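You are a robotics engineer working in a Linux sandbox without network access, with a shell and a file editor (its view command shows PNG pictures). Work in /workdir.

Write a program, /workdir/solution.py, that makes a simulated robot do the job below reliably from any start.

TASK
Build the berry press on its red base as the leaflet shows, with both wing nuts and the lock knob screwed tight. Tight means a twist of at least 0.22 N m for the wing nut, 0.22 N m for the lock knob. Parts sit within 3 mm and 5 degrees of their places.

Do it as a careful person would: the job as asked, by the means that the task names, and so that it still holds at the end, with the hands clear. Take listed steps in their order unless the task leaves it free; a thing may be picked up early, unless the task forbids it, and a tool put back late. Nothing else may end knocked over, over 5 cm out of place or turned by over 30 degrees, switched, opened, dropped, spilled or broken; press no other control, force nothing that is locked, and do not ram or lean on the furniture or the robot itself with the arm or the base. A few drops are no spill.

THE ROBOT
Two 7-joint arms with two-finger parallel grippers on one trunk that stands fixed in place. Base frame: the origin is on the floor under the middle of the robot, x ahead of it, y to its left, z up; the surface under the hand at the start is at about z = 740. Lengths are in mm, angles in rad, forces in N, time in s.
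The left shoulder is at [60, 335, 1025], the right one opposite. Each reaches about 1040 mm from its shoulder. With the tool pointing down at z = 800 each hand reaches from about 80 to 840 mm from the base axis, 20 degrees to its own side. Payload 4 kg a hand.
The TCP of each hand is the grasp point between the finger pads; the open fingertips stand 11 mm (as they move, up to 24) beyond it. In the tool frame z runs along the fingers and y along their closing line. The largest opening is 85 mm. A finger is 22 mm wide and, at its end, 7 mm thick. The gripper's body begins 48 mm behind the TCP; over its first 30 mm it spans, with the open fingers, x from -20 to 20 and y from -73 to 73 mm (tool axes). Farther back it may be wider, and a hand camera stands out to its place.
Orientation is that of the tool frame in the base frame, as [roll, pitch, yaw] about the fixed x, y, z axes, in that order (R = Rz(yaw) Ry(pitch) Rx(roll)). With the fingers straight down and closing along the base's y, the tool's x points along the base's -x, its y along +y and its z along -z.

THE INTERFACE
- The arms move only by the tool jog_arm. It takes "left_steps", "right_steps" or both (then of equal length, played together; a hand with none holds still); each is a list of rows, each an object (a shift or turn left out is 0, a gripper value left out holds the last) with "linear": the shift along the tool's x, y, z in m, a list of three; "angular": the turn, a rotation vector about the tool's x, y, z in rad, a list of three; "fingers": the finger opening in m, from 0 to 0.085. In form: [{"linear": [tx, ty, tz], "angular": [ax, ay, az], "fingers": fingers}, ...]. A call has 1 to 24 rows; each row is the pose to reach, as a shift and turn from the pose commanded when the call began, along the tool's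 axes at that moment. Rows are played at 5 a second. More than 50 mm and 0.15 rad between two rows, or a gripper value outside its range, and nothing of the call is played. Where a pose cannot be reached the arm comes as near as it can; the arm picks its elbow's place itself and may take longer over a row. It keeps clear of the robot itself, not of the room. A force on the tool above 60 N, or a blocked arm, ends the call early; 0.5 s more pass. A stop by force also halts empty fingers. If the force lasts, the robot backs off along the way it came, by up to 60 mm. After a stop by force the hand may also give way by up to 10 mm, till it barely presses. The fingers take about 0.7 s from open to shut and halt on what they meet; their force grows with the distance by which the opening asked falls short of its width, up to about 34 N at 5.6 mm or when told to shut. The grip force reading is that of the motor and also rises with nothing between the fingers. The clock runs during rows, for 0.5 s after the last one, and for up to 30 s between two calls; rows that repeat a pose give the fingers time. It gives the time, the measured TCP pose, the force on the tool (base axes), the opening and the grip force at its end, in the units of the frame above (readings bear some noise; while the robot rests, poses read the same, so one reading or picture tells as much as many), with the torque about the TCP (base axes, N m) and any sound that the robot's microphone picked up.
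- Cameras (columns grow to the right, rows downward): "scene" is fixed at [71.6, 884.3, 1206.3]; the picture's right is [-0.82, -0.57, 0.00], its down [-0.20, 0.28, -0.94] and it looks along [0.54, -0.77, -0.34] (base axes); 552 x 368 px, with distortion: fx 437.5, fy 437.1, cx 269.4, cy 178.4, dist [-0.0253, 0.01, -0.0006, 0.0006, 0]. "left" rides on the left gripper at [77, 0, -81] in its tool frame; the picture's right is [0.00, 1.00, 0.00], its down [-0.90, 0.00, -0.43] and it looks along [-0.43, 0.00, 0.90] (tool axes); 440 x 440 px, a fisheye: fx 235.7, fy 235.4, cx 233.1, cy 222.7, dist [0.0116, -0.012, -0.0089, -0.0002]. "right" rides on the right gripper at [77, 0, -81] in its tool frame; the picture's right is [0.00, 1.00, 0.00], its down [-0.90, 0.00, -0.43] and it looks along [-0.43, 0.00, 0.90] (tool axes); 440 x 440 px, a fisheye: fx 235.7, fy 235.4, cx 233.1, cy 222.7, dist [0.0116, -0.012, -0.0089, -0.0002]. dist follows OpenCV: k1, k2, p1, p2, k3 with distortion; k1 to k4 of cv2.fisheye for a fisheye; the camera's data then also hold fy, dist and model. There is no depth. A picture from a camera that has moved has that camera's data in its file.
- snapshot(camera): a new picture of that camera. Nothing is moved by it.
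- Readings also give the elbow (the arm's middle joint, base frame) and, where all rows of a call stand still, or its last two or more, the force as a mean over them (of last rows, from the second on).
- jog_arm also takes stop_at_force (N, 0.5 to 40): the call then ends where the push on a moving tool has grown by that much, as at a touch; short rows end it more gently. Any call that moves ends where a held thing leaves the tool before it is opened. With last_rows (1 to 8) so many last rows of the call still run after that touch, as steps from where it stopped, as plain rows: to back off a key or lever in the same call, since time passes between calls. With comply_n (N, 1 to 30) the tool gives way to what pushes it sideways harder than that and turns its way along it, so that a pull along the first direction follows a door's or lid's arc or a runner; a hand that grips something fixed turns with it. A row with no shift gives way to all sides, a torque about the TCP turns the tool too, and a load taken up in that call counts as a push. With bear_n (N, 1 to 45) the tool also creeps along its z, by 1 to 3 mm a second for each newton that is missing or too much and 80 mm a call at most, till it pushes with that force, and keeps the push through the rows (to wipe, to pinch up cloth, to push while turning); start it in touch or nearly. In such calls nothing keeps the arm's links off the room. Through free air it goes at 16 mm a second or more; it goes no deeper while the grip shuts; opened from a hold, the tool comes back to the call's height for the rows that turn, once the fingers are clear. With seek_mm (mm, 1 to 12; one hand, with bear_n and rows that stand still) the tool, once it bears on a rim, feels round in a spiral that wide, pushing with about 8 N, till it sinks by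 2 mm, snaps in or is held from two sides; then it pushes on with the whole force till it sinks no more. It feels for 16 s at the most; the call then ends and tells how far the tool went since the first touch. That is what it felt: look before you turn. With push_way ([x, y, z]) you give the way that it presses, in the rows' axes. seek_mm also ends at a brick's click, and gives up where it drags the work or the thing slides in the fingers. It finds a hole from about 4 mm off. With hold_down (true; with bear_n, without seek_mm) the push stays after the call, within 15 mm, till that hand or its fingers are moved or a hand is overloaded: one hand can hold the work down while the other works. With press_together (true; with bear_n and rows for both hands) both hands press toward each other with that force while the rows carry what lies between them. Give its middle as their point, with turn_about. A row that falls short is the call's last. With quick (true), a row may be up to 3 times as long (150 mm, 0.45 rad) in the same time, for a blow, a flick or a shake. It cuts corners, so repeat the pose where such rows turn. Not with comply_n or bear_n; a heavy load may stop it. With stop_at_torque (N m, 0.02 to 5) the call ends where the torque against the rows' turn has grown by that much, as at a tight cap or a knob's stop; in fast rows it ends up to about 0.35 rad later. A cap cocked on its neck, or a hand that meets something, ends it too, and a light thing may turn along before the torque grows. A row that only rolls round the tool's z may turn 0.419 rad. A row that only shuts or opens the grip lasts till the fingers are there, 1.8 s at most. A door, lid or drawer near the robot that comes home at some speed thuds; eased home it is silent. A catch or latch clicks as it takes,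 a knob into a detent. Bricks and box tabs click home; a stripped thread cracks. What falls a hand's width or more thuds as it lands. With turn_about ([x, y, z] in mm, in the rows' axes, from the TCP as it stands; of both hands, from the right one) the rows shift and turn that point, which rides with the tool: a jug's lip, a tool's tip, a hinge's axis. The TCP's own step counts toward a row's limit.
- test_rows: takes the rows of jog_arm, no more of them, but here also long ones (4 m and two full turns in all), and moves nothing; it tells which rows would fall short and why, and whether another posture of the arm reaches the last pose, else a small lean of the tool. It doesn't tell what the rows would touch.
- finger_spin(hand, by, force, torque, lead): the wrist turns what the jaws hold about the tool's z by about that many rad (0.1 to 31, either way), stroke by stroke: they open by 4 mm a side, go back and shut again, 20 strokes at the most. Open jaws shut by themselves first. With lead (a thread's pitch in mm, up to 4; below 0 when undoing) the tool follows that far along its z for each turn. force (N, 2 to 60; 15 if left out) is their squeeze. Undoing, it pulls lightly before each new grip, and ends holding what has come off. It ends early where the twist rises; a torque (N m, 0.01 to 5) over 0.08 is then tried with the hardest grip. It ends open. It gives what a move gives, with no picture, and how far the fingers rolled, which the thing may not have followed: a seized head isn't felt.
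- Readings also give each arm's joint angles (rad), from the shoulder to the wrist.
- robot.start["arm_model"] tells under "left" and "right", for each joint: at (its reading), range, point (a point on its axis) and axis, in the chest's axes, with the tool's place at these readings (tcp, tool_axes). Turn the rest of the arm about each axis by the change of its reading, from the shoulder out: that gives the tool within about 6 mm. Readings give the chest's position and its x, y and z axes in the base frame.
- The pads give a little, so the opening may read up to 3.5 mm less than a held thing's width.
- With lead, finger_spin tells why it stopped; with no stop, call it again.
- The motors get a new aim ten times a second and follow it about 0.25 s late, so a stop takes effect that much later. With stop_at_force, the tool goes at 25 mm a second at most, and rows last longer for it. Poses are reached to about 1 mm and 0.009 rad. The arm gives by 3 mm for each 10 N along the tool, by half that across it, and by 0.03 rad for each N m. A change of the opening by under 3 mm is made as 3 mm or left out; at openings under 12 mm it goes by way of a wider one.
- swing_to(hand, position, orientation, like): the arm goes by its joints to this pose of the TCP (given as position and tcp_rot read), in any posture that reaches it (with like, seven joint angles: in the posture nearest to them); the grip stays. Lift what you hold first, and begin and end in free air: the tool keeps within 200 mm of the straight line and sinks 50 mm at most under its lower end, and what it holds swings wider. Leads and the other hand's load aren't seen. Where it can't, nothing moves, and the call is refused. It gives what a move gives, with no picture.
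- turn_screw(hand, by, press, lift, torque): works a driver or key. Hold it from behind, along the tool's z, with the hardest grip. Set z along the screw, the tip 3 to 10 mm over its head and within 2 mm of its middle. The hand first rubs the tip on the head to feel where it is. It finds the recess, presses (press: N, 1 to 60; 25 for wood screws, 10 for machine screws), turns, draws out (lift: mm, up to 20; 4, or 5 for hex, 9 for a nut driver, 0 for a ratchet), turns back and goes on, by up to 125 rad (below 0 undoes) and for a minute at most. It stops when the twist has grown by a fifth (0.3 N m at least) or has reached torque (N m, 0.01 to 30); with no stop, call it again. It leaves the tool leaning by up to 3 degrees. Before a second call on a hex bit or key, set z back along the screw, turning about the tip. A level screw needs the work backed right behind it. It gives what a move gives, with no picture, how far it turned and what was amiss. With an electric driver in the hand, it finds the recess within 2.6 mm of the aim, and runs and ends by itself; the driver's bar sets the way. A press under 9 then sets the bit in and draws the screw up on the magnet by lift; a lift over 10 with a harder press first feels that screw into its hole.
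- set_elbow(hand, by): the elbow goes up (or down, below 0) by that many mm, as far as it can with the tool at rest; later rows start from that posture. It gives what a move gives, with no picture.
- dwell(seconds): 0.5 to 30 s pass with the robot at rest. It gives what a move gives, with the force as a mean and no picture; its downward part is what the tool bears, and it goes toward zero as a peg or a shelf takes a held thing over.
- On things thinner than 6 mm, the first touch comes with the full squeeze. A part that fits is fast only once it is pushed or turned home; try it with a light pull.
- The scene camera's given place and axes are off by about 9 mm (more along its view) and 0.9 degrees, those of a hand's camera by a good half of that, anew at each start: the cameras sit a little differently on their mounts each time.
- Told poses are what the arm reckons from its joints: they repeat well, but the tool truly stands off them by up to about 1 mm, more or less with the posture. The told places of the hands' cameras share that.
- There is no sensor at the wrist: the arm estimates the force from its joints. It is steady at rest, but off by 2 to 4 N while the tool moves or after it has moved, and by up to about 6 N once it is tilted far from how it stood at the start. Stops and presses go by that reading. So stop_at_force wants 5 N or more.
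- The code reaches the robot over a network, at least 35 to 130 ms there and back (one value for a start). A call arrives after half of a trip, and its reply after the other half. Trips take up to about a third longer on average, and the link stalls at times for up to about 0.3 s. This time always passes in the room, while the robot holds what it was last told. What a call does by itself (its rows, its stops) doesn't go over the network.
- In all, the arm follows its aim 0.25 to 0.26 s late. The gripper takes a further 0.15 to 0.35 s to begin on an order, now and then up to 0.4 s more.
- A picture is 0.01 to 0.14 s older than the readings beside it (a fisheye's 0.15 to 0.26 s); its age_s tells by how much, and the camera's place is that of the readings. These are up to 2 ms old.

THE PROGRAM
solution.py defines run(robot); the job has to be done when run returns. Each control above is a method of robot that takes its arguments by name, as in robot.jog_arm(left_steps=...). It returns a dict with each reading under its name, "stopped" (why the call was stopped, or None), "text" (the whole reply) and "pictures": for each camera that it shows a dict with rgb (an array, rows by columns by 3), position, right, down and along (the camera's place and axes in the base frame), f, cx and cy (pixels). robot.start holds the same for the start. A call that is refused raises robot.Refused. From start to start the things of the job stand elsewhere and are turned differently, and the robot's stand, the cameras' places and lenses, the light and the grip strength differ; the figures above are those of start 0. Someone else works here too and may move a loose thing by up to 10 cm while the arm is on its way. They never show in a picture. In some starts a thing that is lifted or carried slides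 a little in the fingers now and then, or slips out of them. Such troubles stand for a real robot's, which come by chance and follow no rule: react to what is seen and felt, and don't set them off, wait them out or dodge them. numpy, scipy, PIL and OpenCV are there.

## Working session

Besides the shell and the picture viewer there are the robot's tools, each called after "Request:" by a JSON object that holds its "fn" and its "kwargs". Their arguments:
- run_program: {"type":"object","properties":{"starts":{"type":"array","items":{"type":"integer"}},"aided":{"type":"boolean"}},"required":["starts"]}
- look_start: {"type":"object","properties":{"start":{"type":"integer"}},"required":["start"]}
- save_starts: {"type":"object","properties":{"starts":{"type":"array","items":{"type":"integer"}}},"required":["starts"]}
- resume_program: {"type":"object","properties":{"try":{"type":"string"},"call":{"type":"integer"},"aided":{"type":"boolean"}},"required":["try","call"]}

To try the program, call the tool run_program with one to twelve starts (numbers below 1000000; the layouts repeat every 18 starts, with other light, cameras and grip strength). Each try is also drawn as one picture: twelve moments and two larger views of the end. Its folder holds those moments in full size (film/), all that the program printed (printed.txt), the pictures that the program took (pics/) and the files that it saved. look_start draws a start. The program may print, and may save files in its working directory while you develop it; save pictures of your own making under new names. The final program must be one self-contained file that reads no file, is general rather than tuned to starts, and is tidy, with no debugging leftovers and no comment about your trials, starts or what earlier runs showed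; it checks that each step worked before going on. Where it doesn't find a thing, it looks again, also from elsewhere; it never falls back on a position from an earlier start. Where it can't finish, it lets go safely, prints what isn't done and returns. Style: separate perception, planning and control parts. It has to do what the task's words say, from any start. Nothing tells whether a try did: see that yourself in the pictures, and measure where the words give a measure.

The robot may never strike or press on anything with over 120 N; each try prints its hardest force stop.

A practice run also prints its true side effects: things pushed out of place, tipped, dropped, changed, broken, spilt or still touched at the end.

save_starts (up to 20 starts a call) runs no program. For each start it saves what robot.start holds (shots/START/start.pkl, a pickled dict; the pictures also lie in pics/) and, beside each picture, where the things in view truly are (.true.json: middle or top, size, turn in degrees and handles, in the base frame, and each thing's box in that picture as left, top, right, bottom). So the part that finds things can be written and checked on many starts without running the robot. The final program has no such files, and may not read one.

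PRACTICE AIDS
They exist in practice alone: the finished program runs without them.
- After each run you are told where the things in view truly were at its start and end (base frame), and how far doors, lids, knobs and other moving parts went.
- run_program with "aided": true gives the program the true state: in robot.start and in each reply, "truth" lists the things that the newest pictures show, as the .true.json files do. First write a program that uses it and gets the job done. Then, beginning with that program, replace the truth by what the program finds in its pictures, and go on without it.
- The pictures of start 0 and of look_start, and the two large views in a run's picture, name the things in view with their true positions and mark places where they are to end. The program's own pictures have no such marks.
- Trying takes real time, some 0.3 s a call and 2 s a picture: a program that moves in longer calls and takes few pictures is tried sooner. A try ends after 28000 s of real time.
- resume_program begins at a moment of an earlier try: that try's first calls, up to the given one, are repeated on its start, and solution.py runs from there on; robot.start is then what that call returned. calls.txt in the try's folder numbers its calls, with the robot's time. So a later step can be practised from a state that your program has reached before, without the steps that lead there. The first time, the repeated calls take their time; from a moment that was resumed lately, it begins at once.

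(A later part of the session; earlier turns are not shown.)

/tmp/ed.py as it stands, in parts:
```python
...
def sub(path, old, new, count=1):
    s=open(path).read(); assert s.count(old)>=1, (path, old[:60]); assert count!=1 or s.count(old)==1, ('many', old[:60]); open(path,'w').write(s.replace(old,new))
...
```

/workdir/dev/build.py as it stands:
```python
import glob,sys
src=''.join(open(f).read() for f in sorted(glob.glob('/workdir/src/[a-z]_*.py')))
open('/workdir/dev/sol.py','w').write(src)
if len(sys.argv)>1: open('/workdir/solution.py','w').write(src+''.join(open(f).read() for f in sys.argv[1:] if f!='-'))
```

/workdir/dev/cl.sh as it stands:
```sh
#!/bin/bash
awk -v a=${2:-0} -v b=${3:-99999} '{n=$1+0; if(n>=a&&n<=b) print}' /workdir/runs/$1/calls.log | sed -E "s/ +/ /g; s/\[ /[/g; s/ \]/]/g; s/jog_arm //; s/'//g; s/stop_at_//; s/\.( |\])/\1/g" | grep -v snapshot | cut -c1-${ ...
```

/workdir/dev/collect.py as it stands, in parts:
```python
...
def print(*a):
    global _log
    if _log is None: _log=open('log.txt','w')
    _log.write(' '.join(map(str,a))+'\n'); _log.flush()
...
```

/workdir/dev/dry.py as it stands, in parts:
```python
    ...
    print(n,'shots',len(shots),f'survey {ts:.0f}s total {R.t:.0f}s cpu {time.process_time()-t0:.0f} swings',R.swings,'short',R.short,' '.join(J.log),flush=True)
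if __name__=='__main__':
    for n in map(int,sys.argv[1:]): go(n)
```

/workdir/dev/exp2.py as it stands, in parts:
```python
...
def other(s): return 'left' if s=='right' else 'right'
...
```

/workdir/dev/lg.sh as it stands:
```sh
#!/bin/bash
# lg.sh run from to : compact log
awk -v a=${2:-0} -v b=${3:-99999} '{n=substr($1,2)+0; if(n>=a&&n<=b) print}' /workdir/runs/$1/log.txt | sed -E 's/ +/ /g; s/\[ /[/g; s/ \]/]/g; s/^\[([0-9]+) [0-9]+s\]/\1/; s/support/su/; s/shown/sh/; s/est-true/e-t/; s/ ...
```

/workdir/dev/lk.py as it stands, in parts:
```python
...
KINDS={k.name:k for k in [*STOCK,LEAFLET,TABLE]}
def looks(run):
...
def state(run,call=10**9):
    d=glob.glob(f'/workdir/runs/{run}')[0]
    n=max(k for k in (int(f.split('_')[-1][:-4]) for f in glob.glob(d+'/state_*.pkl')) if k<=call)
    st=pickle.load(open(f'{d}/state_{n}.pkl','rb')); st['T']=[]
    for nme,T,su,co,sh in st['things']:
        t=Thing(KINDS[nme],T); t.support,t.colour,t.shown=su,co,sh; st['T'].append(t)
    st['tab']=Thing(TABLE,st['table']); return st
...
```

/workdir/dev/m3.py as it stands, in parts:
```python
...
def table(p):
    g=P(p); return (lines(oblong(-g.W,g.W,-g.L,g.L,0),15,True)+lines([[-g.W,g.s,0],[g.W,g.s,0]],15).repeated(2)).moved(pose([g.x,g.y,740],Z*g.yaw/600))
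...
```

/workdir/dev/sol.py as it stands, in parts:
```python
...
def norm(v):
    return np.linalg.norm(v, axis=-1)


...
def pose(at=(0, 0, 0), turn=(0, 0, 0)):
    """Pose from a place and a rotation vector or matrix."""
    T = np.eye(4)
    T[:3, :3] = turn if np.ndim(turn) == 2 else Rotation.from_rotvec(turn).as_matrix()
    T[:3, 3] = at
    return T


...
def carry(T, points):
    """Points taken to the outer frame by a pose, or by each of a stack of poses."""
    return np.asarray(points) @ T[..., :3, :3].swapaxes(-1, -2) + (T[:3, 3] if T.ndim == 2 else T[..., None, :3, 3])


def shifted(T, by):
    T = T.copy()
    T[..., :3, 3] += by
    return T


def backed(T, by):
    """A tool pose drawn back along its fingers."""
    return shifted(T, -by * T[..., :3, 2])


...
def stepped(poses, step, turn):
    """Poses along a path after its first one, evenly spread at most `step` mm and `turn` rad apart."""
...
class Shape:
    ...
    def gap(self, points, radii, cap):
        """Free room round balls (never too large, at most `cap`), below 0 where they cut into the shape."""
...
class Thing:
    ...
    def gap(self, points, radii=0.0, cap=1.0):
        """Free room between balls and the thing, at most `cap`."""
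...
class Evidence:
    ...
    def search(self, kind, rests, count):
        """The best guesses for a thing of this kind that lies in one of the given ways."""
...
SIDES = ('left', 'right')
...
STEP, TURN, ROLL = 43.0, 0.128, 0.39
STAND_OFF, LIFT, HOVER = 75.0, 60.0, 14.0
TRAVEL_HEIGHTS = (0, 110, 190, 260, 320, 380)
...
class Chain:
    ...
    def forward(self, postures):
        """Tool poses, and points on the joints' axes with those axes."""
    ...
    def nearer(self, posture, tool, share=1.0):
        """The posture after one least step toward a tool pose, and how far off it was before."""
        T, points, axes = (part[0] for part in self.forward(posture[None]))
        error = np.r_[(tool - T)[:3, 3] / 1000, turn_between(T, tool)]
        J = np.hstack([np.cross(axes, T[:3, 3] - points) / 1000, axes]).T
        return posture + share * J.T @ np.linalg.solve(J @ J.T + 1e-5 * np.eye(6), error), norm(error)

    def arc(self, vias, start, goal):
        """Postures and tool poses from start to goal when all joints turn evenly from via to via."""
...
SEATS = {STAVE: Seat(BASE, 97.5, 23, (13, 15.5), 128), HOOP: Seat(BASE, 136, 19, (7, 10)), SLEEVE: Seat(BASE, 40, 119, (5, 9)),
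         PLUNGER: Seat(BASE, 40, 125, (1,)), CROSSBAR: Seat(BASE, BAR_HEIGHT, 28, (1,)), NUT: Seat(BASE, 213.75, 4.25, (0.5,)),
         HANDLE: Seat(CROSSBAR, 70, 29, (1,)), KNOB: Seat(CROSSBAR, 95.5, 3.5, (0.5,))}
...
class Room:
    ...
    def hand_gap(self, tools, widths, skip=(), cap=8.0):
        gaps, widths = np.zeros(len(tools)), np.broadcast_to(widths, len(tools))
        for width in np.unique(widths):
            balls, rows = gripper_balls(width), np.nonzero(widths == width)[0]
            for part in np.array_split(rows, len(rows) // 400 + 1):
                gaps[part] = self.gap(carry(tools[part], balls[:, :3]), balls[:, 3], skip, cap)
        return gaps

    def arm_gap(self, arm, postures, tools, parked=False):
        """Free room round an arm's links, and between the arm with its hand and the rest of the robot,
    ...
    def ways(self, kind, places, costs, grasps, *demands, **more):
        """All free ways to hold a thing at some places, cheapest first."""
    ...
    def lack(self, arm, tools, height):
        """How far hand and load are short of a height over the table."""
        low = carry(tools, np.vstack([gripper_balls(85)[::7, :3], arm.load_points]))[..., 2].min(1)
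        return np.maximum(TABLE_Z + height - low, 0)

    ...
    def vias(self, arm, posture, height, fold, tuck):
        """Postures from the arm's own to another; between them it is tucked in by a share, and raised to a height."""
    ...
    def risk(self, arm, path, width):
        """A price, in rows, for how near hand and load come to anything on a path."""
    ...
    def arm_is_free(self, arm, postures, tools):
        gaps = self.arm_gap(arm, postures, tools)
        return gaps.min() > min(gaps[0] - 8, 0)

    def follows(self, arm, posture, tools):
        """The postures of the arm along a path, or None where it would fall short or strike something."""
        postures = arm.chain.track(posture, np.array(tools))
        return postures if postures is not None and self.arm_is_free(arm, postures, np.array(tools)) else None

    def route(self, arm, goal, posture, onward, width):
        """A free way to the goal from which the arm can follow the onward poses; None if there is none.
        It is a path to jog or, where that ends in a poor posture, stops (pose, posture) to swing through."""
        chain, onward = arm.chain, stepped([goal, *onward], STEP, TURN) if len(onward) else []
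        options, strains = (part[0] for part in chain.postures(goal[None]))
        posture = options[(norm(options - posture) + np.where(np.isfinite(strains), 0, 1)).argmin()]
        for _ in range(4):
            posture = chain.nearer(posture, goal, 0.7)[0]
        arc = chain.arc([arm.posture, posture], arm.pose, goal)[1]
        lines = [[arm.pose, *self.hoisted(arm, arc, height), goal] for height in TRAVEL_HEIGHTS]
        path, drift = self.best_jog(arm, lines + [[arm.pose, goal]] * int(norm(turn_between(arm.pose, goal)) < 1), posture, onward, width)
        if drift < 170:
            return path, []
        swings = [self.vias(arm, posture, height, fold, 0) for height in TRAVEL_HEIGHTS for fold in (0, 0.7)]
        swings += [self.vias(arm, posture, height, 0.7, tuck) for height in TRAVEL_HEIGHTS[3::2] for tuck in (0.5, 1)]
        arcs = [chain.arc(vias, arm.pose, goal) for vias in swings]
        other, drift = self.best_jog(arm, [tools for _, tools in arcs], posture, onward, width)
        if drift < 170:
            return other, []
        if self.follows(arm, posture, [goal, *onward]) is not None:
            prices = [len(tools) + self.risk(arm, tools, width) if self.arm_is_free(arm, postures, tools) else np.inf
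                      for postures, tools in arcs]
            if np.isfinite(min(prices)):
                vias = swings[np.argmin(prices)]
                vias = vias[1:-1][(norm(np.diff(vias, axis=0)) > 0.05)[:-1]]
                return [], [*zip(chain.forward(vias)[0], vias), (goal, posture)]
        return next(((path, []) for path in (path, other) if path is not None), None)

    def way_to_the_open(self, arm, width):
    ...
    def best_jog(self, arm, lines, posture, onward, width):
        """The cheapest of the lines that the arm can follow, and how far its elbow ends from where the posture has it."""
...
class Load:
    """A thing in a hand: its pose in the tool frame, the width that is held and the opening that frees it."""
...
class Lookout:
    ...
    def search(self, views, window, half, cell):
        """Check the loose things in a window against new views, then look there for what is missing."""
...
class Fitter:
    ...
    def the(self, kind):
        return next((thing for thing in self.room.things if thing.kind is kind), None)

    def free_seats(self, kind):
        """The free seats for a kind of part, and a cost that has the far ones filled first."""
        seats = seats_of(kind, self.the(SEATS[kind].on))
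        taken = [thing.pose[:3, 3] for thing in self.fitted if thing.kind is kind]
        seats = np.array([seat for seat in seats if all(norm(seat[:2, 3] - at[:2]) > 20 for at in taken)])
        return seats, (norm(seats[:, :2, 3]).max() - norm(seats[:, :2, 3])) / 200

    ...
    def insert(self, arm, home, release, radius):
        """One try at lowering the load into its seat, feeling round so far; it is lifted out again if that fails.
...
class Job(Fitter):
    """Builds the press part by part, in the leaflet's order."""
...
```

View /workdir/view/a.png

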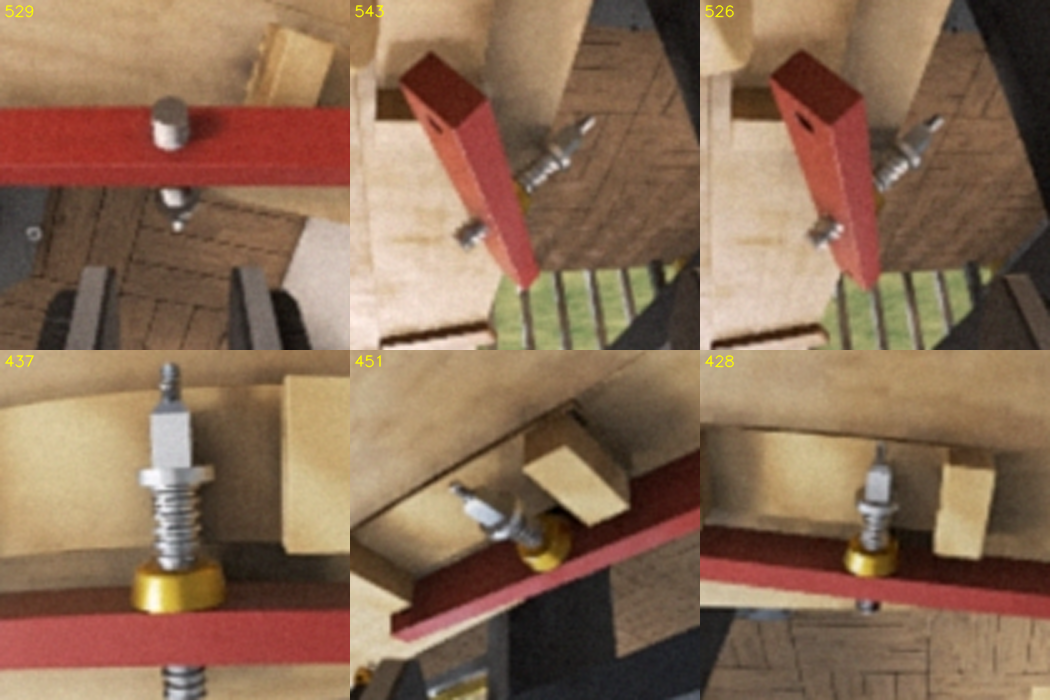

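```bash
cd /workdir; for d in runs/01[1-5]_start* runs/016_start30*; do n=$(grep -c "slipped out\|did not come up\|halted on the way" $d/log.txt 2>/dev/null); if [ "$n" != "0" ]; then echo "== $d"; grep -B1 "slipped out\|did not come up\|halted on the way" $d/log.txt | cut -c1-170 | grep -v '^--' | head -8; fi; done 2>/dev/null; grep -h -i "leaves\|slip" runs/014_start*/calls.log | cut -c1-200 | head
```

```text
== runs/011_start1009
[163 282s] SEARCH NEAR [627.    1.5 849. ]
[164 316s] MISHAP halted on the way (stopped in row 11 (left hand): the arm was blocked (hand on something outside); the commanded pose is now the measured one)
[165 320s] MISHAP halted on the way (stopped in row 15 (left hand): the arm was blocked (hand on something outside); the commanded pose is now the measured one)
[166 325s] MISHAP halted on the way (None)
== runs/011_start1013
[162 234s] SEARCH NEAR [574.4 -17.1 849. ]
[163 266s] MISHAP halted on the way (None)
[164 268s] MISHAP halted on the way (stopped in row 4 (left hand): the force on the tool passed its limit at 66 N (the readings are from after the stop); the commanded po
[165 271s] MISHAP halted on the way (None)
== runs/013_start0
[85 137s]  confirm moved 0.2 turn 0.1 est-true [ 0.6 -0.3 -0. ] tilt 90/90 yaw 139/-40
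[93 148s] MISHAP the stave did not come up
== runs/013_start1
[367 577s] SET DOWN
[368 580s] MISHAP halted on the way (stopped in row 9 (left hand): the held thing left the tool; the commanded pose is now the measured one)
[519 803s]  in hand support 0.63 shown 0.78 moved [-0.8  0.2  1.9] turn [0.5 0.4 0.2] est-true [-1.3 -0.8 -2.4] tilt 0/0 yaw -95/46
[520 805s] MISHAP halted on the way (stopped in row 5 (right hand): the held thing left the tool; the commanded pose is now the measured one)
== runs/013_start13
[436 657s] FETCH stave at [806.2 123.9 746. ] right tilt 45 w 36 cost 5.4 direct True slide [0. 0. 0.]
[438 667s] MISHAP halted on the way (None)
== runs/014_start3010
[102 183s] SEARCH NEAR [797.9  47.3 746. ]
[110 203s] MISHAP halted on the way (None)
== runs/014_start3015
[156 241s]  confirm moved 0.4 turn 0.4 est-true [ 0.5 -0.7  0. ] tilt 90/90 yaw 69/-116
[164 251s] MISHAP the stave did not come up
== runs/014_start3016
[615 906s]  confirm moved 0.9 turn 0.3 est-true [ 0.4 -0.9  0.2] tilt 90/90 yaw -63/-63
[623 917s] MISHAP the wing nut did not come up
[649 952s]  in hand support 0.76 shown 0.99 moved [ 0.9  0.5 -0.6] turn [0.1 0.2 0.1] est-true [1.6 0.1 1.3] tilt 0/0 yaw 97/-83
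[650 955s] MISHAP halted on the way (stopped in row 14 (right hand): the held thing left the tool; the commanded pose is now the measured one)
[806 1243s]  press support 0.60 shown 0.37 moved [-1.5 -1.4  0.3] no truth
[811 1248s] MISHAP the wing nut has slipped out
```

```bash
cd /workdir; dev/lg.sh 013_start1 340 380 | cut -c1-150; dev/lg.sh 013_start1 500 540 | cut -c1-150; dev/lg.sh 014_start3016 610 660 | cut -c1-150;  dev/lg.sh 014_start3016 790 815 | cut -c1-150; echo; grep -h "in hand" runs/01[345]_start*/log.txt | python3 -c "
import sys,re,numpy as np
n=0
for l in sys.stdin:
    m=re.search(r'moved \[([^\]]*)\] turn \[([^\]]*)\]',l); a=np.array(m.group(1).split(),float); b=np.array(m.group(2).split(),float); n+=1
    if np.linalg.norm(a)>4.5: print(l.strip()[:150])
print(n)"
```

```text
342 MISHAP the grasp of the stave failed
344 SEARCH NEAR [593.5 418.1 746]
353 missing {}
353 FETCH stave at [672.7 474.1 746] left tilt 38 w 36 cost 3.5 direct False slide [0 0 0]
357 confirm moved 0.6 turn 0.1 e-t [-0.9 -1 0] tilt 90/90 yaw -10/80
367 in hand su 0.69 sh 0.82 moved [-0.5 0.7 0.1] turn [-0.1 -0.1 0.1] e-t [-0.4 -0.6 -0.6] tilt 90/90 yaw 138/-142
367 SET DOWN
368 MISHAP halted on the way (stopped in row 9 (left hand): the held thing left the tool; the commanded pose is now the measured one)
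369 SEARCH NEAR [629.8 497.6 922.8]
378 missing {}
378 FETCH stave at [643.5 537.5 746] left tilt 20 w 36 cost 3.4 direct False slide [0 0 0]
505 on seat su 0.90 sh 0.93 views 1 misfit 0.26 moved [-0.2 -0.6 0.4] e-t [-0.3 -0.1 0.9] tilt 0/0 yaw 150/114
505 STATE sleeve cpu 71
505 FETCH plunger at [838.8 -323.1 804] right tilt 24 w 31 cost -0.2 direct True slide [0 0 0]
509 confirm moved 0.7 turn 0.0 e-t [-0.7 -0.6 -0] tilt 0/0 yaw -5/46
519 in hand su 0.63 sh 0.78 moved [-0.8 0.2 1.9] turn [0.5 0.4 0.2] e-t [-1.3 -0.8 -2.4] tilt 0/0 yaw -95/46
520 MISHAP halted on the way (stopped in row 5 (right hand): the held thing left the tool; the commanded pose is now the measured one)
521 SEARCH NEAR [826.5 -286.7 994]
531 missing {'plunger': 1}
531 SEARCH EVERYWHERE plunger
611 on seat su 0.73 sh 0.90 views 1 misfit 0.62 moved [1.6 -1 -0.2] e-t [1.5 -1.4 0.3] tilt 0/0 yaw -43/-43
611 STATE crossbar cpu 68
611 FETCH wing nut at [466 -810.3 749.2] right tilt 0 w 43.6 cost 3.5 direct True slide [0 0 0]
615 confirm moved 0.9 turn 0.3 e-t [0.4 -0.9 0.2] tilt 90/90 yaw -63/-63
623 MISHAP the wing nut did not come up
626 SEARCH NEAR [466.6 -809.7 814]
635 missing {}
635 FETCH wing nut at [457.4 -813 752.3] right tilt 0 w 43.6 cost 0.1 direct True slide [0 0 0]
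639 confirm moved 1.8 turn 0.3 e-t [1.8 0.1 0.3] tilt 0/0 yaw 97/-83
649 in hand su 0.76 sh 0.99 moved [0.9 0.5 -0.6] turn [0.1 0.2 0.1] e-t [1.6 0.1 1.3] tilt 0/0 yaw 97/-83
650 MISHAP halted on the way (stopped in row 14 (right hand): the held thing left the tool; the commanded pose is now the measured one)
651 SEARCH NEAR [501.6 -688.6 1012.7]
660 missing {}
660 FETCH wing nut at [193.8 -893.2 749.2] right tilt 0 w 43.6 cost 3.5 direct True slide [0 0 0]
798 in hand su 0.68 sh 0.97 moved [1.2 0.5 0.5] turn [-1 -0.3 0.7] e-t [-0.4 0.7 1.5] tilt 90/90 yaw -2/177
806 in hand su 0.71 sh 0.96 moved [0 0.1 -0] turn [-0.1 0.1 0] e-t [-0.3 0.4 0.1] tilt 0/1 yaw 159/-21
806 press su 0.60 sh 0.37 moved [-1.5 -1.4 0.3] no truth
811 MISHAP the wing nut has slipped out
812 SEARCH NEAR [359.2 -433.9 967.8]

[197 306s]  in hand support 0.64 shown 0.86 moved [5.4 0.5 5.1] turn [-1.   6.1 -0.7] est-true [-1.6  0.1  3.5] tilt 6/178 yaw -132/46
[498 746s]  in hand support 0.56 shown 0.73 moved [-12.   -1.4   8.8] turn [ 2.8 -6.1  0.4] est-true [ 1.1 -4.8 -3.4] tilt 7/6 yaw 152/-167
[505 771s]  in hand support 0.44 shown 0.66 moved [ 5.4 -0.  -6.6] turn [-0.6  2.9 -0. ] est-true [-4.9  0.8 -2.7] tilt 5/9 yaw 155/-164
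[610 915s]  in hand support 0.70 shown 0.96 moved [ 3.   0.6 -4.7] turn [  0.5 -23.7  -2.5] est-true [ 0.1 -0.6  0.5] tilt 24/26 yaw -65/112
[963 1530s]  in hand support 0.75 shown 0.98 moved [ 3.3 -0.3 -4.5] turn [ 1.9 28.4 -0.6] est-true [ 1.6  1.1 -0.2] tilt 28/28 yaw -155/26
[145 238s]  in hand support 0.72 shown 0.63 moved [-9.4 -1.2  7. ] turn [-0.3 -0.3 -0.7] est-true [10.3 -1.5  5.2] tilt 1/180 yaw 178/-3
[151 252s]  in hand support 0.74 shown 0.66 moved [10.4  1.1 -5. ] turn [0.2 4.7 0.5] est-true [ 1.4  0.1 -1.4] tilt 4/180 yaw 177/-4
[313 513s]  in hand support 0.73 shown 0.86 moved [-3.1  0.2  3.9] turn [ 0.3 -1.8  0.6] est-true [-1.1  2.1  1.3] tilt 2/176 yaw -90/90
[110 214s]  in hand support 0.72 shown 0.86 moved [2.  0.1 4.8] turn [0.2 0.5 0.3] est-true [-0.3 -0.3 -0.2] tilt 1/0 yaw 90/-90
[427 747s]  in hand support 0.63 shown 0.81 moved [ 2.5 -1.1 -6.4] turn [-0.3 -0.   0.2] est-true [-3.9 -4.1 -4.5] tilt 1/1 yaw -133/48
[438 774s]  in hand support 0.67 shown 0.84 moved [-7.1  0.9 -0.7] turn [-0.9 -0.7 -0.4] est-true [-2.1 -0.7 -0.4] tilt 1/0 yaw -133/47
[577 979s]  in hand support 0.56 shown 0.60 moved [-13.5  -0.    9.6] turn [ 1.7 -6.9  0.8] est-true [ 1.  -7.7 -7.8] tilt 7/7 yaw 121/-154
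[581 983s]  in hand support 0.56 shown 0.60 moved [-0.5 -0.2  4.9] turn [1.2 1.  0.5] est-true [ 1.3 -9.1 -9.5] tilt 7/9 yaw 121/-154
[605 1043s]  in hand support 0.67 shown 0.58 moved [ 4.2 -4.6 -7.3] turn [2.7 1.7 1.5] est-true [ 1.1 -0.5 -1.7] tilt 4/4 yaw 150/-127
[213 319s]  in hand support 0.72 shown 0.52 moved [-21.7  -1.7  22. ] turn [ -2.5 -29.3   0.4] est-true [ 0.8 29.6  8.1] tilt 29/180 yaw -89/90
[220 338s]  in hand support 0.51 shown 0.58 moved [ 16.1   1.  -14.2] turn [ 1.7 16.3 -1.4] est-true [ 0.6 -4.4  1. ] tilt 15/169 yaw -85/94
[224 341s]  in hand support 0.56 shown 0.52 moved [-5.8  1.1  6.2] turn [ 0.5 -1.9  0.4] est-true [-1.3  2.9 -0.4] tilt 13/170 yaw -86/94
[299 456s]  in hand support 0.75 shown 0.62 moved [-4.4 -1.   4.7] turn [ 0.2 -0.2 -0.5] est-true [-0.5 -6.2  1.8] tilt 1/0 yaw 90/-90
[305 479s]  in hand support 0.76 shown 0.62 moved [ 3.3  0.4 -5.5] turn [0.5 2.9 0.6] est-true [ 0.3 -0.7  0.6] tilt 2/0 yaw 89/-90
[195 296s]  in hand support 0.76 shown 0.86 moved [-3.2  0.3  4.3] turn [ 0.1 -2.8  0.5] est-true [ 1.  -0.6  0.8] tilt 3/175 yaw 91/-89
[261 385s]  in hand support 0.73 shown 0.85 moved [-0.6  0.2 -4.5] turn [ 0.2 -1.6 -0. ] est-true [-2.2 -0.1  3.9] tilt 89/90 yaw -8/-172
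[266 394s]  in hand support 0.69 shown 0.83 moved [-1.   0.3  4.5] turn [0.4 2.3 0.3] est-true [-0.2  0.3  2.1] tilt 2/1 yaw -121/60
[304 447s]  in hand support 0.70 shown 0.67 moved [ 4.5 -0.4  1.2] turn [0.1 0.9 0.2] est-true [-3.3  0.3 -2.2] tilt 1/0 yaw -179/-179
[330 493s]  in hand support 0.55 shown 0.80 moved [-0.1 -0.2  4.6] turn [-0.7  4.6  0.5] est-true [0.3 0.5 0.3] tilt 5/176 yaw 119/-60
[552 821s]  in hand support 0.67 shown 0.67 moved [-0.9  0.4  5.9] turn [ 0.7 -0.5  0.5] est-true [ 0.2 -0.8  0.7] tilt 1/1 yaw -180/0
[186 310s]  in hand support 0.78 shown 0.87 moved [1.1 0.5 5. ] turn [-0.5 -4.5 -0.1] est-true [ 0.9 -0.1  1.3] tilt 4/5 yaw -87/94
[224 358s]  in hand support 0.88 shown 0.61 moved [-10.2  -1.5  11.1] turn [-0.7 -0.8 -0.5] est-true [-0.3 14.5  3.4] tilt 1/180 yaw -85/94
[234 367s]  in hand support 0.67 shown 0.70 moved [  9.8   1.5 -11.6] turn [1.  4.4 0.9] est-true [-0.4  1.   1.2] tilt 4/179 yaw -88/93
[244 378s]  in hand support 0.80 shown 0.67 moved [-15.4  -2.2  12.8] turn [-1.3 -1.  -0.9] est-true [ 0.8 19.6  9.5] tilt 1/178 yaw -85/93
[254 392s]  in hand support 0.69 shown 0.85 moved [ 15.    2.1 -13.8] turn [0.7 3.5 0.7] est-true [0.5 0.2 1.6] tilt 3/179 yaw -133/47
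[393 645s]  in hand support 0.64 shown 0.71 moved [ 3.8  0.5 -3.5] turn [-0.9  4.5 -0.4] est-true [ 0.5 -1.2  1. ] tilt 5/175 yaw -86/95
[403 655s]  in hand support 0.75 shown 0.58 moved [-5.6 -0.6  1.9] turn [-0.5  1.8 -1.3] est-true [0.2 5.3 1.3] tilt 2/179 yaw -85/94
1062
```

```bash
cd /workdir; dev/lg.sh 016_start2001 | grep -n "" | awk -F: '{print $2 $3}' | tail -42 | cut -c1-150 | head -24; echo; dev/lg.sh 016_start2005 | cut -c1-150 | head -24; echo; dev/cl.sh 016_start2006 398 406 170
```

```text
512 TO THE OPEN left [2.7 -0.3 3 2.2 -0.8 0.2 1.1]
512 MISHAP no free route
513 TO THE OPEN left [2.7 -0.3 3 2.2 -0.8 0.2 1.1]
513 MISHAP no free route
514 TO THE OPEN left [2.7 -0.3 3 2.2 -0.8 0.2 1.1]
514 MISHAP no free route
515 TO THE OPEN left [2.7 -0.3 3 2.2 -0.8 0.2 1.1]
515 MISHAP no free route
516 TO THE OPEN left [2.7 -0.3 3 2.2 -0.8 0.2 1.1]
516 MISHAP no free route
517 TO THE OPEN left [2.7 -0.3 3 2.2 -0.8 0.2 1.1]
517 MISHAP no free route
518 TO THE OPEN left [2.7 -0.3 3 2.2 -0.8 0.2 1.1]
518 MISHAP no free route
519 TO THE OPEN left [2.7 -0.3 3 2.2 -0.8 0.2 1.1]
519 MISHAP no free route
520 TO THE OPEN left [2.7 -0.3 3 2.2 -0.8 0.2 1.1]
520 MISHAP no free route
521 TO THE OPEN left [2.7 -0.3 3 2.2 -0.8 0.2 1.1]
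521 MISHAP no free route
522 TO THE OPEN left [2.7 -0.3 3 2.2 -0.8 0.2 1.1]
522 MISHAP no free route
523 TO THE OPEN left [2.7 -0.3 3 2.2 -0.8 0.2 1.1]
523 MISHAP no free route

47 missing {'stave': 1, 'rest': 1}
47 SEARCH NEAR [614 68.5 849]
56 missing {'rest': 1}
56 STATE survey cpu 30
56 FETCH sleeve at [710 -144 802.5] left tilt 24 w 4.6 cost 0.1 direct True slide [0 0 0]
60 confirm moved 1.2 turn 0.0 e-t [-0.1 -1.1 0.5] tilt 0/0 yaw -13/-11
70 in hand su 0.69 sh 0.68 moved [-0.3 -1.5 -1.2] turn [2.3 0.2 1] e-t [-0.3 -0.9 0.4] tilt 2/2 yaw -148/-11
71 DROP sleeve at [699.4 -136.4 905]
74 MISHAP halted on the way (dropped)
75 SEARCH NEAR [690.5 -129.1 948.4]
85 missing {}
85 FETCH sleeve at [631.8 -211.7 786.5] left tilt 73 w 4.6 cost 3.1 direct True slide [0 0 0]
93 confirm moved 1.5 turn 0.4 e-t [-1.5 -2.4 -0.5] tilt 90/90 yaw 41/-47
103 in hand su 0.50 sh 0.62 moved [-1 0.8 -11.6] turn [0.4 -6.6 0.3] e-t [-6.5 -1.6 9.7] tilt 94/83 yaw -48/-45
103 TO THE OPEN left [1.2 1.4 0 0.6 1.3 1.3 0.1]
103 MISHAP no free route
104 TO THE OPEN left [1.2 1.4 0 0.6 1.3 1.3 0.1]
104 MISHAP no free route
105 TO THE OPEN left [1.2 1.4 0 0.6 1.3 1.3 0.1]
105 MISHAP no free route
106 TO THE OPEN left [1.2 1.4 0 0.6 1.3 1.3 0.1]
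106 MISHAP no free route
107 TO THE OPEN left [1.2 1.4 0 0.6 1.3 1.3 0.1]
107 MISHAP no free route

398 776.2 r 16 p[781.3 -35.1 857.3] F[4.4 -4.3 -0.6] M[0.32, 0.47, 0.77] w85.3/0.0 q7 -0.098 
399 777.3 dwell {seconds: 0.5} 
401 779.1 r 1 p[781.4 -35.4 856.3] F[3 -1.2 2.5] M[-0.38, 0.3, 0.45] w85.3/0.1 q7 -0.094 
402 780.1 dwell {seconds: 0.5} 
404 784.0 r 13 p[439.8 -334.3 1114.9] F[2.3 0.1 -0.2] M[-0.08, 0.32, -0.13] w85.3/0.1 q7 -0.468 
405 787.2 r 1 p[439.7 -336 1114.8] F[1.4 -0.6 -0.5] M[0.06, 0.14, -0.13] w85.3/0.1 q7 -0.464 
406 788.5 r 1 p[439.1 -335.1 1113.9] F[2.4 -1.1 0.6] M[0.22, 0.22, -0.09] w85.3/0.0 q7 -0.468 
```

```bash
cd /workdir; dev/lg.sh 016_start2001 | grep -v "TO THE OPEN\|no free route" | tail -12 | cut -c1-150; dev/lg.sh 016_start2001 | grep -B6 -m1 "no free route" | cut -c1-150;  n=$(grep -m1 "no free route" runs/016_start2001/log.txt | sed 's/^\[\([0-9]*\).*/\1/'); dev/cl.sh 016_start2001 $((n-8)) $((n+2)) 190; dev/lg.sh 016_start2006 396 412; sed -n 80,130p dev/wrap.py | cut -c1-220
```

```text
484 release at [567.4 -30.8 850.6] tool tilt 71 F [-0.1 0 -1]
490 on seat su 0.74 sh 0.75 views 1 misfit 0.18 moved [-0.8 -0 0.3] e-t [-0.4 -0.4 0.8] tilt 0/180 yaw -180/0
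490 STATE stave cpu 106
490 FETCH stave at [603.7 461.6 746] left tilt 30 w 36 cost 3.4 direct True slide [0 0 0]
496 confirm moved 0.4 turn 0.2 e-t [-0.5 -0.1 0] tilt 90/90 yaw -11/118
506 in hand su 0.63 sh 0.88 moved [0.3 0.1 1.3] turn [0.2 -0.2 -0.3] e-t [-0.4 0.2 -0.1] tilt 90/90 yaw 34/167
530 STUCK a stave could not be fitted
530 SET DOWN
538 in hand su 0.75 sh 0.88 moved [-0.4 0.2 0.2] turn [0 0 0] e-t [-0.9 0.5 -0.1] tilt 0/0 yaw -90/90
540 release at [519.8 419.9 797.7] tool tilt 60 F [0.4 -0.7 0.4]
546 confirm moved 0.2 turn 1.5 e-t [-1.1 0.7 0.5] tilt 0/0 yaw -91/89
547 END cpu 123
490 STATE stave cpu 106
490 FETCH stave at [603.7 461.6 746] left tilt 30 w 36 cost 3.4 direct True slide [0 0 0]
490 TO THE OPEN left [1.5 0.8 0.4 2.1 -1.4 -0.9 0.3]
496 confirm moved 0.4 turn 0.2 e-t [-0.5 -0.1 0] tilt 90/90 yaw -11/118
506 in hand su 0.63 sh 0.88 moved [0.3 0.1 1.3] turn [0.2 -0.2 -0.3] e-t [-0.4 0.2 -0.1] tilt 90/90 yaw 34/167
506 TO THE OPEN left [2.4 -0.6 2.7 2.1 -0.8 -0.1 1.3]
507 MISHAP no free route
499 838.3 {force: 12} l 2 p[550.9 461 768.3] F[1.4 -0.1 0.4] M[0.35, 0.23, -0.14] w49.5/0.1 q7 1.236 
500 839.9 l 2 p[550.8 461.2 768.3] F[1.2 -1 0.4] M[0.42, 0.21, -0.06] w36.0/44.3 q7 1.23 
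501 840.9 l 2 p[550.7 461.1 768.3] F[1.5 -0.9 0.9] M[0.42, 0.22, -0.05] w36.0/44.4 q7 1.23 
502 842.3 {force: 25} l 4 p[550.9 460.6 783.1] F[1.1 -1.1 -1.2] M[0.29, 0.11, -0.19] w36.0/44.4 q7 1.239 
503 843.3 l 2 p[550.3 462.3 831.5] F[1.2 0.5 -0.5] M[0.02, 0.16, -0.19] w36.0/44.9 q7 1.264 
504 844.3 dwell {seconds: 0.5} 
506 845.5 dwell {seconds: 0.5} 
507 847.8 l 2 p[522.3 429.7 902.2] F[1.9 -0.1 -0.8] M[0.11, 0.26, -0.15] w36.0/45.3 q7 1.141 
508 850.0 dwell {seconds: 1} 
509 852.2 dwell {seconds: 1} 
403 TO THE OPEN right [0.1 1.3 0.3 0.8 1.7 -1.3 -0.1]
404 MISHAP no free route
404 missing {'plunger': 1}
404 SEARCH EVERYWHERE plunger
404 TO THE OPEN right [0.7 0.2 0.9 1.5 3 -1.5 -0.5]
405 MISHAP no free route
405 TO THE OPEN right [0.7 0.2 0.9 1.5 3 -1.5 -0.5]
406 MISHAP no free route
406 TO THE OPEN right [0.7 0.2 0.9 1.5 3 -1.5 -0.5]
407 MISHAP no free route
407 TO THE OPEN right [0.7 0.2 0.9 1.5 3 -1.5 -0.5]
408 MISHAP no free route
408 TO THE OPEN right [0.7 0.2 0.9 1.5 3 -1.5 -0.5]
409 MISHAP no free route
409 TO THE OPEN right [0.7 0.2 0.9 1.5 3 -1.5 -0.5]
410 MISHAP no free route
def fit_in_hand(kind, T, tool, *a, **k):
    t = _fih(kind, T, tool, *a, **k)
    log(f' in hand support {t.support:.2f} shown {t.shown:.2f} moved {(t.middle - carry(T, kind.middle)) @ tool[:3, :3]} turn {np.degrees(turn_between(T, t.pose)) @ tool[:3, :3]} {vs(t)}'); return t
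_fst = fit_standing
def fit_standing(kind, T, *a):
    t = _fst(kind, T, *a); log(f' press support {t.support:.2f} shown {t.shown:.2f} moved {t.middle - carry(T, kind.middle)} {vs(t)}'); return t
_fot = fit_on_thread
def fit_on_thread(kind, T, *a):
    t = _fot(kind, T, *a); log(f' on thread score {t.score:.2f} shown {t.shown:.2f} moved {t.middle - carry(T, kind.middle)} {vs(t)}'); return t
_wr = Job.wrench
def _wrench(arm, o):
    n = D.n; r = _wr(arm, o); log(f' WRENCH {r} calls {D.n - n} {vs([t for t in D.job.fitted if t.kind is NUT][-1])}'); return r
Job.wrench = staticmethod(_wrench)
before(Job, 'find_on_thread', lambda s, arm, t, top, doubt: f' turns {s.turns[t]:.1f}' + ' DOUBT' * int(doubt))
def _cap(s, *a, **k):
    if D.t > 3600: raise Stuck('dev time cap')
before(Job, 'advance', _cap)
before(Room, 'way_to_the_open', lambda s, arm, w: f'TO THE OPEN {arm.side} {arm.posture}')
after(Room, 'hemmed_in', lambda r, s, t, b: r and f'HEMMED {t.kind.name} {t.middle}')
before(Job, 'release', lambda s, arm, *a: f' release at {arm.carried.middle} tool tilt {tilt(arm.pose)} F {arm.force}')
before(Job, 'set_down', lambda s, arm, *a: 'SET DOWN')
before(Lookout, 'search_near', lambda s, spot, *a: f'SEARCH NEAR {spot}')
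before(Lookout, 'search_everywhere', lambda s, kind: f'SEARCH EVERYWHERE {kind.name}')
after(Lookout, 'search', lambda r, s, *a: f' missing { {k.name: n for k, n in s.missing.items()} }')
_fos = fit_on_seat
def fit_on_seat(kind, T, views, others):
    t = _fos(kind, T, views, others); log(f' on seat support {t.support:.2f} shown {t.shown:.2f} views {len(views)} misfit {misfit(kind, t.pose, T):.2f} moved {t.middle - carry(T, kind.middle)} {vs(t)}'); return t
before(Job, 'shove', lambda s, p: f'SHOVE {p.thing.kind.name} at {p.thing.middle} {p.arm.side} tilt {tilt(p.tool)} slide {p.slide} to {carry(p.end, p.thing.kind.middle)}')
after(Room, 'best_twist', lambda p, *a: f'TWIST {p and (p.arm.side, tilt(p.tool), p.posture)}')
after(Arm, 'seek', lambda r, s, radius: f' SEEK {radius} {(s.stopped or "")[30:60]}')
after(Job, 'fit', lambda r, s, kind: save_state(s, kind.name))
after(Lookout, 'first_survey', lambda r, s: save_state(D.job, 'survey'))
def plan(job): job.build()
def summary():
    L = open('log.txt').read().splitlines()
    print(' | '.join((l.split('] ', 1)[1].replace('MISHAP ', '').replace('the ', '').strip()[:34] if 'left the tool' not in l else 'SLIP') for l in L if 'MISHAP' in l or ' turns' in l or 'DROP' in l)[:500], f'| {D.t:.0f}
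def run(robot):
    cv2.setNumThreads(1)
    robot = Proxy(robot)
    try:
        if D.resume:
            job = D.job = load_state(robot, pickle.load(open(D.resume, 'rb')))
            Lookout.first_survey = lambda s: None
        else:
            job = D.job = Job(robot)
        plan(job)
        job.withdraw()
    except Stuck as e:
        log('STUCK', e); print('STUCK', e); job.withdraw()
    except Exception:
        log(traceback.format_exc()); print('CRASH', traceback.format_exc()[-300:])
```

```bash
cd /workdir; python3 dev/build.py; ls dev; cat dev/dry.py | head -70
```

```text
all.sh
ba.pkl
ba.py
ba2.py
base.py
build.py
cache_mount0.pkl
cache_mount1.pkl
cache_mount10.pkl
cache_mount11.pkl
cache_mount12.pkl
cache_mount14.pkl
cache_mount15.pkl
cache_mount16.pkl
cache_mount17.pkl
cache_mount2.pkl
cache_mount3.pkl
cache_mount5.pkl
cache_mount6.pkl
cache_mount7.pkl
cache_mount8.pkl
cache_mount9.pkl
cache_world0.pkl
cache_world1.pkl
cache_world10.pkl
cache_world11.pkl
cache_world12.pkl
cache_world14.pkl
cache_world15.pkl
cache_world16.pkl
cache_world17.pkl
cache_world2.pkl
cache_world3.pkl
cache_world5.pkl
cache_world6.pkl
cache_world7.pkl
cache_world8.pkl
cache_world9.pkl
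cal0.py
calib.py
cam.py
cl.sh
collect.py
d1.py
d2.py
data.py
dry.py
ed.py
elbow.py
exp1.py
exp2.py
exp_common.py
grip.pkl
gripfit.py
k1.py
k2.py
lg.sh
lk.py
ls.py
m2.py
m3.py
m_base.py
m_rest.py
meas.py
multi.py
plan.py
sheet.py
sol.py
src_v1
t1.py
t10.py
t11.py
t2.py
t20.py
t21.py
t22.py
t23.py
t3.py
t30.py
t31.py
t32.py
t33.py
t34.py
t35.py
t36.py
t37.py
t4.py
t40.py
t41.py
t42.py
t43.py
t44.py
t45.py
t5.py
t6.py
t7.py
t8.py
t9.py
tablefind.py
v1.py
v2.py
v3.py
v4.py
v5.py
v6.py
v7.py
v8.py
wrap.py
x1.py
x2.py
x3.py
x4.py
x5.py
from data import *
import sol,os
from sol import *
cv2.setNumThreads(1); import warnings; warnings.simplefilter('ignore')
VERB=os.environ.get('V')
class Fake:
    class Refused(Exception): pass
    def __init__(s,st):
        s.start=st; s.ch={k:Chain(st,k) for k in SIDES}; s.q={k:s.ch[k].told.copy() for k in SIDES}; s.T={k:s.ch[k].forward(s.q[k][None])[0][0] for k in SIDES}; s.w={k:85 for k in SIDES}; s.t=0; s.hold=0; s.swings=0; s.short=0
    def reply(s):
        r={'stopped':None}
        for k in SIDES:
            r[k+'_position']=s.T[k][:3,3]; r[k+'_tcp_rot']=Rotation.from_matrix(s.T[k][:3,:3]).as_euler('xyz'); r[k+'_joint angles']=s.q[k]; r[k+'_gripper_width']=s.w[k]; r[k+'_contact_force']=r[k+'_moment']=[0,0,0]
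        return r
    def jog_arm(s,left_steps=None,right_steps=None,**kw):
        k='left' if left_steps else 'right'; rows=left_steps or right_steps
        P=[s.T[k]]+[s.T[k]@pose(np.array(r['linear'])*1000,r['angular']) for r in rows]
        for a,b in zip(P,P[1:]): assert norm((a-b)[:3,3])<50 and norm(turn_between(a,b))<.42
        Q=s.ch[k].track(s.q[k],np.array(P))
        if Q is None: s.short+=1; print('   SHORT',P[-1][:3,3],s.q[k])
        else: s.q[k]=Q[-1]; s.T[k]=P[-1]
        if 'fingers' in rows[-1]: s.w[k]=rows[-1]['fingers']*1000 or s.hold
        s.t+=.6+sum(max(.2,norm((a-b)[:3,3])/25*('stop_at_force' in kw)) for a,b in zip(P,P[1:])); return s.reply()
    def swing_to(s,hand,position,orientation,like):
        T=pose(position,Rotation.from_euler('xyz',orientation).as_matrix()); c=s.ch[hand]; q=np.array(like)
        for _ in range(8):
            F,p,a=(x[0] for x in c.forward(q[None])); J=np.hstack([np.cross(a,F[:3,3]-p)/1000,a]).T; q=q+J.T@np.linalg.solve(J@J.T+1e-4*np.eye(6),np.r_[(T-F)[:3,3]/1000,turn_between(F,T)])
        s.t+=1+abs(q-s.q[hand]).max()/.35; s.q[hand]=q; s.T[hand]=T; s.swings+=1; return s.reply()
    def dwell(s,seconds): s.t+=seconds; return s.reply()
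    def snapshot(s,camera): return {'pictures':{camera:None}}
Arm.look=lambda s:None
Job.confirm=lambda *a:np.eye(4)
Job.check_load=lambda *a:None
Job.find_on_thread=lambda *a:8
Job.measure_press=lambda s,arm,view,kind:s.the(SEATS[kind].on).pose
Job.check_seated=lambda s,arm,t:None
sol.log=lambda *a:None; sol.vs=lambda *a:''; sol.fit_on_thread=lambda k,T,*a:Thing(k,T)
class D: reply={'text':''}
sol.D=D
obt=Room.best_twist
def bt(s,thing,*a):
    w=obt(s,thing,*a); s.log.append(f'TW{w and w.arm.side[0]}{w and tilt(w.tool)}'); return w
Room.best_twist=bt
owo=Room.way_to_the_open
def wo(s,*a): s.log.append('OPEN'); return owo(s,*a)
Room.way_to_the_open=wo
osh=Job.shove
def sh(s,p):
    s.log.append(f'SHOVE{p.thing.kind.name[-4:]}{p.thing.middle[:2].round()}{p.slide[:2].round()}t{tilt(p.tool)}'); osh(s,p); t=Thing(p.thing.kind,p.end); s.room.things.append(t)
Job.shove=sh
oi=Mishap.__init__
def mi(s,m): CUR[0].log.append('!'+m[:22].replace(' ','_')); oi(s,m)
Mishap.__init__=mi; CUR=[0]
Lookout.search=Lookout.views_of=lambda *a:[]
def tilt(T): return round(np.degrees(np.arccos(np.clip(-T[2,2],-1,1))))
of=Job.fetch
def fetch(s,p):
    p.arm.robot.hold=p.width;  s.log.append(f'{p.thing.kind.name[-5:]}:{p.arm.side[0]}{tilt(p.tool)}/w{p.width:.0f}/c{p.cost:.1f}'+(f'/slide{norm(p.slide):.0f}' if p.slide.any() else '')); of(s,p)
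Job.fetch=fetch
orl=Job.release
def rel(s,arm):
    s.log[-1]+=f'>{tilt(arm.pose)}'+('T' if arm.carried.pose[2,3]<775 or arm.load.kind is STAVE and norm((arm.carried.pose-s.the(BASE).pose)[:2,3])>70 else ''); return orl(s,arm)
Job.release=rel
def once(f,static):
    def g(*a):
        next(f(*a)); yield 6, True
    return staticmethod(g) if static else g
Job.fork_strokes=once(Job.fork_strokes,False); Job.grip_strokes=once(Job.grip_strokes,True)
def go(n):
    t0=time.process_time(); R=Fake(start(n)); J=Job(R); J.log=J.room.log=[]; CUR[0]=J; table,W=world(n)
```

```bash
cd /workdir; cat > dev/r1.py <<'E'
from lk import *
import warnings; warnings.simplefilter('ignore')
class R:
    def __init__(s,st): s.start=st
def setup(run,call,side,q,tool=None):
    st=state(run,call); J=Job(R(st['start'])); J.room.table.pose=st['table']
    Ls=[L for L in looks(run) if L['call']<=call]; L=Ls[-1] if Ls else None
    J.room.things=L['things']; arm=J.arms[SIDES.index(side)]; other=J.arms[1-SIDES.index(side)]
    other.pose,other.posture=J.room.homes[other]; other.parked=True
    F=[st['T'][k] for k in st['fitted']]; J.fitted.extend(t for t in J.room.things if any(f.kind is t.kind and norm(f.middle-t.middle)<8 for f in F))
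    q=np.array(q,float); T=L['tool'] if tool is None else tool(arm.chain.forward(q[None])[0][0])
    for _ in range(5): q=arm.chain.nearer(q,T)[0]
    arm.posture,arm.pose=q,T
    if L['load'] and tool is None: arm.load=Load(KINDS[L['load'][0]],L['load'][1],L['load'][2],L['load'][2]+12); arm.width=L['load'][2]
    return J,arm
def goal(J,arm):
    load,kind=arm.load,arm.load.kind; seat,carrier=SEATS[kind],J.the(SEATS[kind].on)
    places,costs,rise=seat.places(*J.free_seats(kind)); way=J.room.ways(kind,places,costs,load.grasp,rise,[arm])[0]
    release=way.body[2,3]-carrier.pose[2,3]-seat.height
    return shifted(way.tool,Z*(seat.clear-release)),way.posture,[way.tool,backed(way.tool,STAND_OFF)]
def why(J,arm,G,q,onward):
    r=J.room; ch=arm.chain; w=round(arm.width)
    print('from',arm.posture,arm.pose[:3,3],'to',q,G[:3,3], 'gap0',r.hand_gap(np.array([arm.pose,G]),w,cap=30), arm.load and r.gap(carry(np.array([arm.pose,G]),arm.load_points),0.,cap=30))
    print('onward ok',r.follows(arm,q,[G,*stepped([G,*onward],STEP,TURN)]) is not None if len(onward) else None)
    for h in TRAVEL_HEIGHTS:
        for fold,tuck in ((0,0),(.7,0),(.7,.5),(.7,1)):
            P,T=ch.arc(r.vias(arm,q,h,fold,tuck),arm.pose,G); print(f'{r.arm_gap(arm,P,T).min():.0f}/{r.risk(arm,T,w):.0f}/{r.hand_gap(T,w,cap=30).min():.0f}',end=' ')
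        print()
    t=time.process_time(); route=r.route(arm,G,q,onward,w); print('route',route and (len(route[0]),len(route[1])),time.process_time()-t)
if __name__=='__main__':
    J,arm=setup('016_start2001',506,'left',[2.4,-0.6,2.7,2.1,-0.8,-0.1,1.3]); why(J,arm,*goal(J,arm))
    J,arm=setup('016_start2005',103,'left',[1.2,1.4,0,0.6,1.3,1.3,0.1]); why(J,arm,*goal(J,arm))
    print(arm.chain.low,arm.chain.high)
E
python3 dev/r1.py
```

```text
from [ 2.36 -0.61  2.67  2.15 -0.82 -0.06  1.27] [550.5 461.9 831.2] to [-0.12  0.76 -0.68  2.21  0.12 -0.65 -2.66] [ 569.95   25.06 1017.61] gap0 [30. 30.] [30.   15.51]
onward ok True
60/inf/22 60/inf/22 60/3/30 -29/76/30 
60/inf/-81 60/inf/-74 60/3/30 -29/76/30 
60/inf/-112 -6/inf/-89 60/3/30 -29/76/30 
7/inf/-109 -8/inf/-88 60/3/30 -29/76/30 
5/inf/-107 -5/inf/-89 60/3/30 -29/76/30 
7/inf/-108 -6/inf/-89 60/3/30 -29/76/30 
route None 0.5950637489999999
from [1.23 1.36 0.02 0.63 1.33 1.3  0.07] [ 586.6 -271.8  892.7] to [ 0.12  0.88  0.    1.09 -0.68  1.18  1.72] [ 669.24   78.02 1047.27] gap0 [20.06 30.  ] [29.71 30.  ]
onward ok True
23/inf/-14 22/inf/-9 -21/1/20 -21/24/20 
-15/8/20 -18/4/20 -21/1/20 -21/24/20 
-45/1/20 -34/1/20 -21/1/20 -21/24/20 
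-45/1/20 -34/1/20 -21/5/20 -21/23/20 
-45/1/20 -34/1/20 -21/12/20 -21/35/20 
-45/1/20 -34/1/20 -22/19/20 -21/47/20 
route None 0.4944561709999995
[-3.05 -2.2  -3.05  0.03 -3.05 -2.04 -3.05] [3.05 2.2  3.05 2.53 3.05 2.04 3.05]
```

```bash
cd /workdir; cp -r src /tmp/src_v4; cat dev/ed.py; cat > /tmp/e1.py <<'E'
import sys; sys.path.insert(0,'/workdir/dev')
from ed import *
sub(P,'''        if self.follows(arm, posture, [goal, *onward]) is not None:
            prices = [len(tools) + self.risk(arm, tools, width) if self.arm_is_free(arm, postures, tools) else np.inf
                      for postures, tools in arcs]
            if np.isfinite(min(prices)):
                vias = swings[np.argmin(prices)]
                vias = vias[1:-1][(norm(np.diff(vias, axis=0)) > 0.05)[:-1]]
                return [], [*zip(chain.forward(vias)[0], vias), (goal, posture)]
        return next(((path, []) for path in (path, other) if path is not None), None)
''','''        jog = next(((path, []) for path in (path, other) if path is not None), None)
        if self.follows(arm, posture, [goal, *onward]) is not None:
            for batch in itertools.chain([swings], () if jog else self.detours(arm, posture)):
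                prices = [self.swing_price(arm, vias, goal, width) for vias in batch]
                if np.isfinite(min(prices)):
                    vias = batch[np.argmin(prices)]
                    vias = vias[1:-1][(norm(np.diff(vias, axis=0)) > 0.05)[:-1]]
                    return [], [*zip(chain.forward(vias)[0], vias), (goal, posture)]
        return jog

    def swing_price(self, arm, vias, goal, width):
        postures, tools = arm.chain.arc(vias, arm.pose, goal)
        return len(tools) + self.risk(arm, tools, width) if self.arm_is_free(arm, postures, tools) else np.inf

    def detours(self, arm, posture):
        """Batches of ever wider ways round to a posture, each through two random postures that are well in the open."""
        chain, random = arm.chain, np.random.RandomState(len(self.failures))
        for spread in (0.25, 0.4, 0.55, 0.7, 0.9):
            stops = []
            for shares in ((0, 0.4), (0.6, 1)):
                tries = arm.posture + random.uniform(*shares, (300, 1)) * (posture - arm.posture) + spread * random.randn(300, 7)
                tries = np.clip(tries, chain.low + 0.25, chain.high - 0.15)
                tools = chain.forward(tries)[0]
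                room = np.minimum(self.arm_gap(arm, tries, tools), self.hand_gap(tools, 85, cap=60)) - self.lack(arm, tools, 150) / 3
                stops.append(tries[np.argsort(-room, kind='stable')[:50]])
            yield [np.array([arm.posture, *pair, posture]) for pair in zip(*stops)]
''')
sub(P,'''        arcs = [chain.arc(vias, arm.pose, goal) for vias in swings]
        other, drift = self.best_jog(arm, [tools for _, tools in arcs], posture, onward, width)
''','''        other, drift = self.best_jog(arm, [chain.arc(vias, arm.pose, goal)[1] for vias in swings], posture, onward, width)
''')
E
python3 /tmp/e1.py; python3 dev/build.py; python3 dev/r1.py | grep route
```

```text
import re
def sub(path, old, new, count=1):
    s=open(path).read(); assert s.count(old)>=1, (path, old[:60]); assert count!=1 or s.count(old)==1, ('many', old[:60]); open(path,'w').write(s.replace(old,new))
def between(path, start, end, new):
    s=open(path).read(); i=s.index(start); j=s.index(end,i) if end else len(s); open(path,'w').write(s[:i]+new+s[j:])
A,B,C,P,E,F=['/workdir/src/'+n for n in ('a_geometry.py','b_models.py','c_perception.py','d_planning.py','e_control.py','f_job.py')]
route (0, 3) 1.4259751
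route (0, 3) 1.3693315019999996
```

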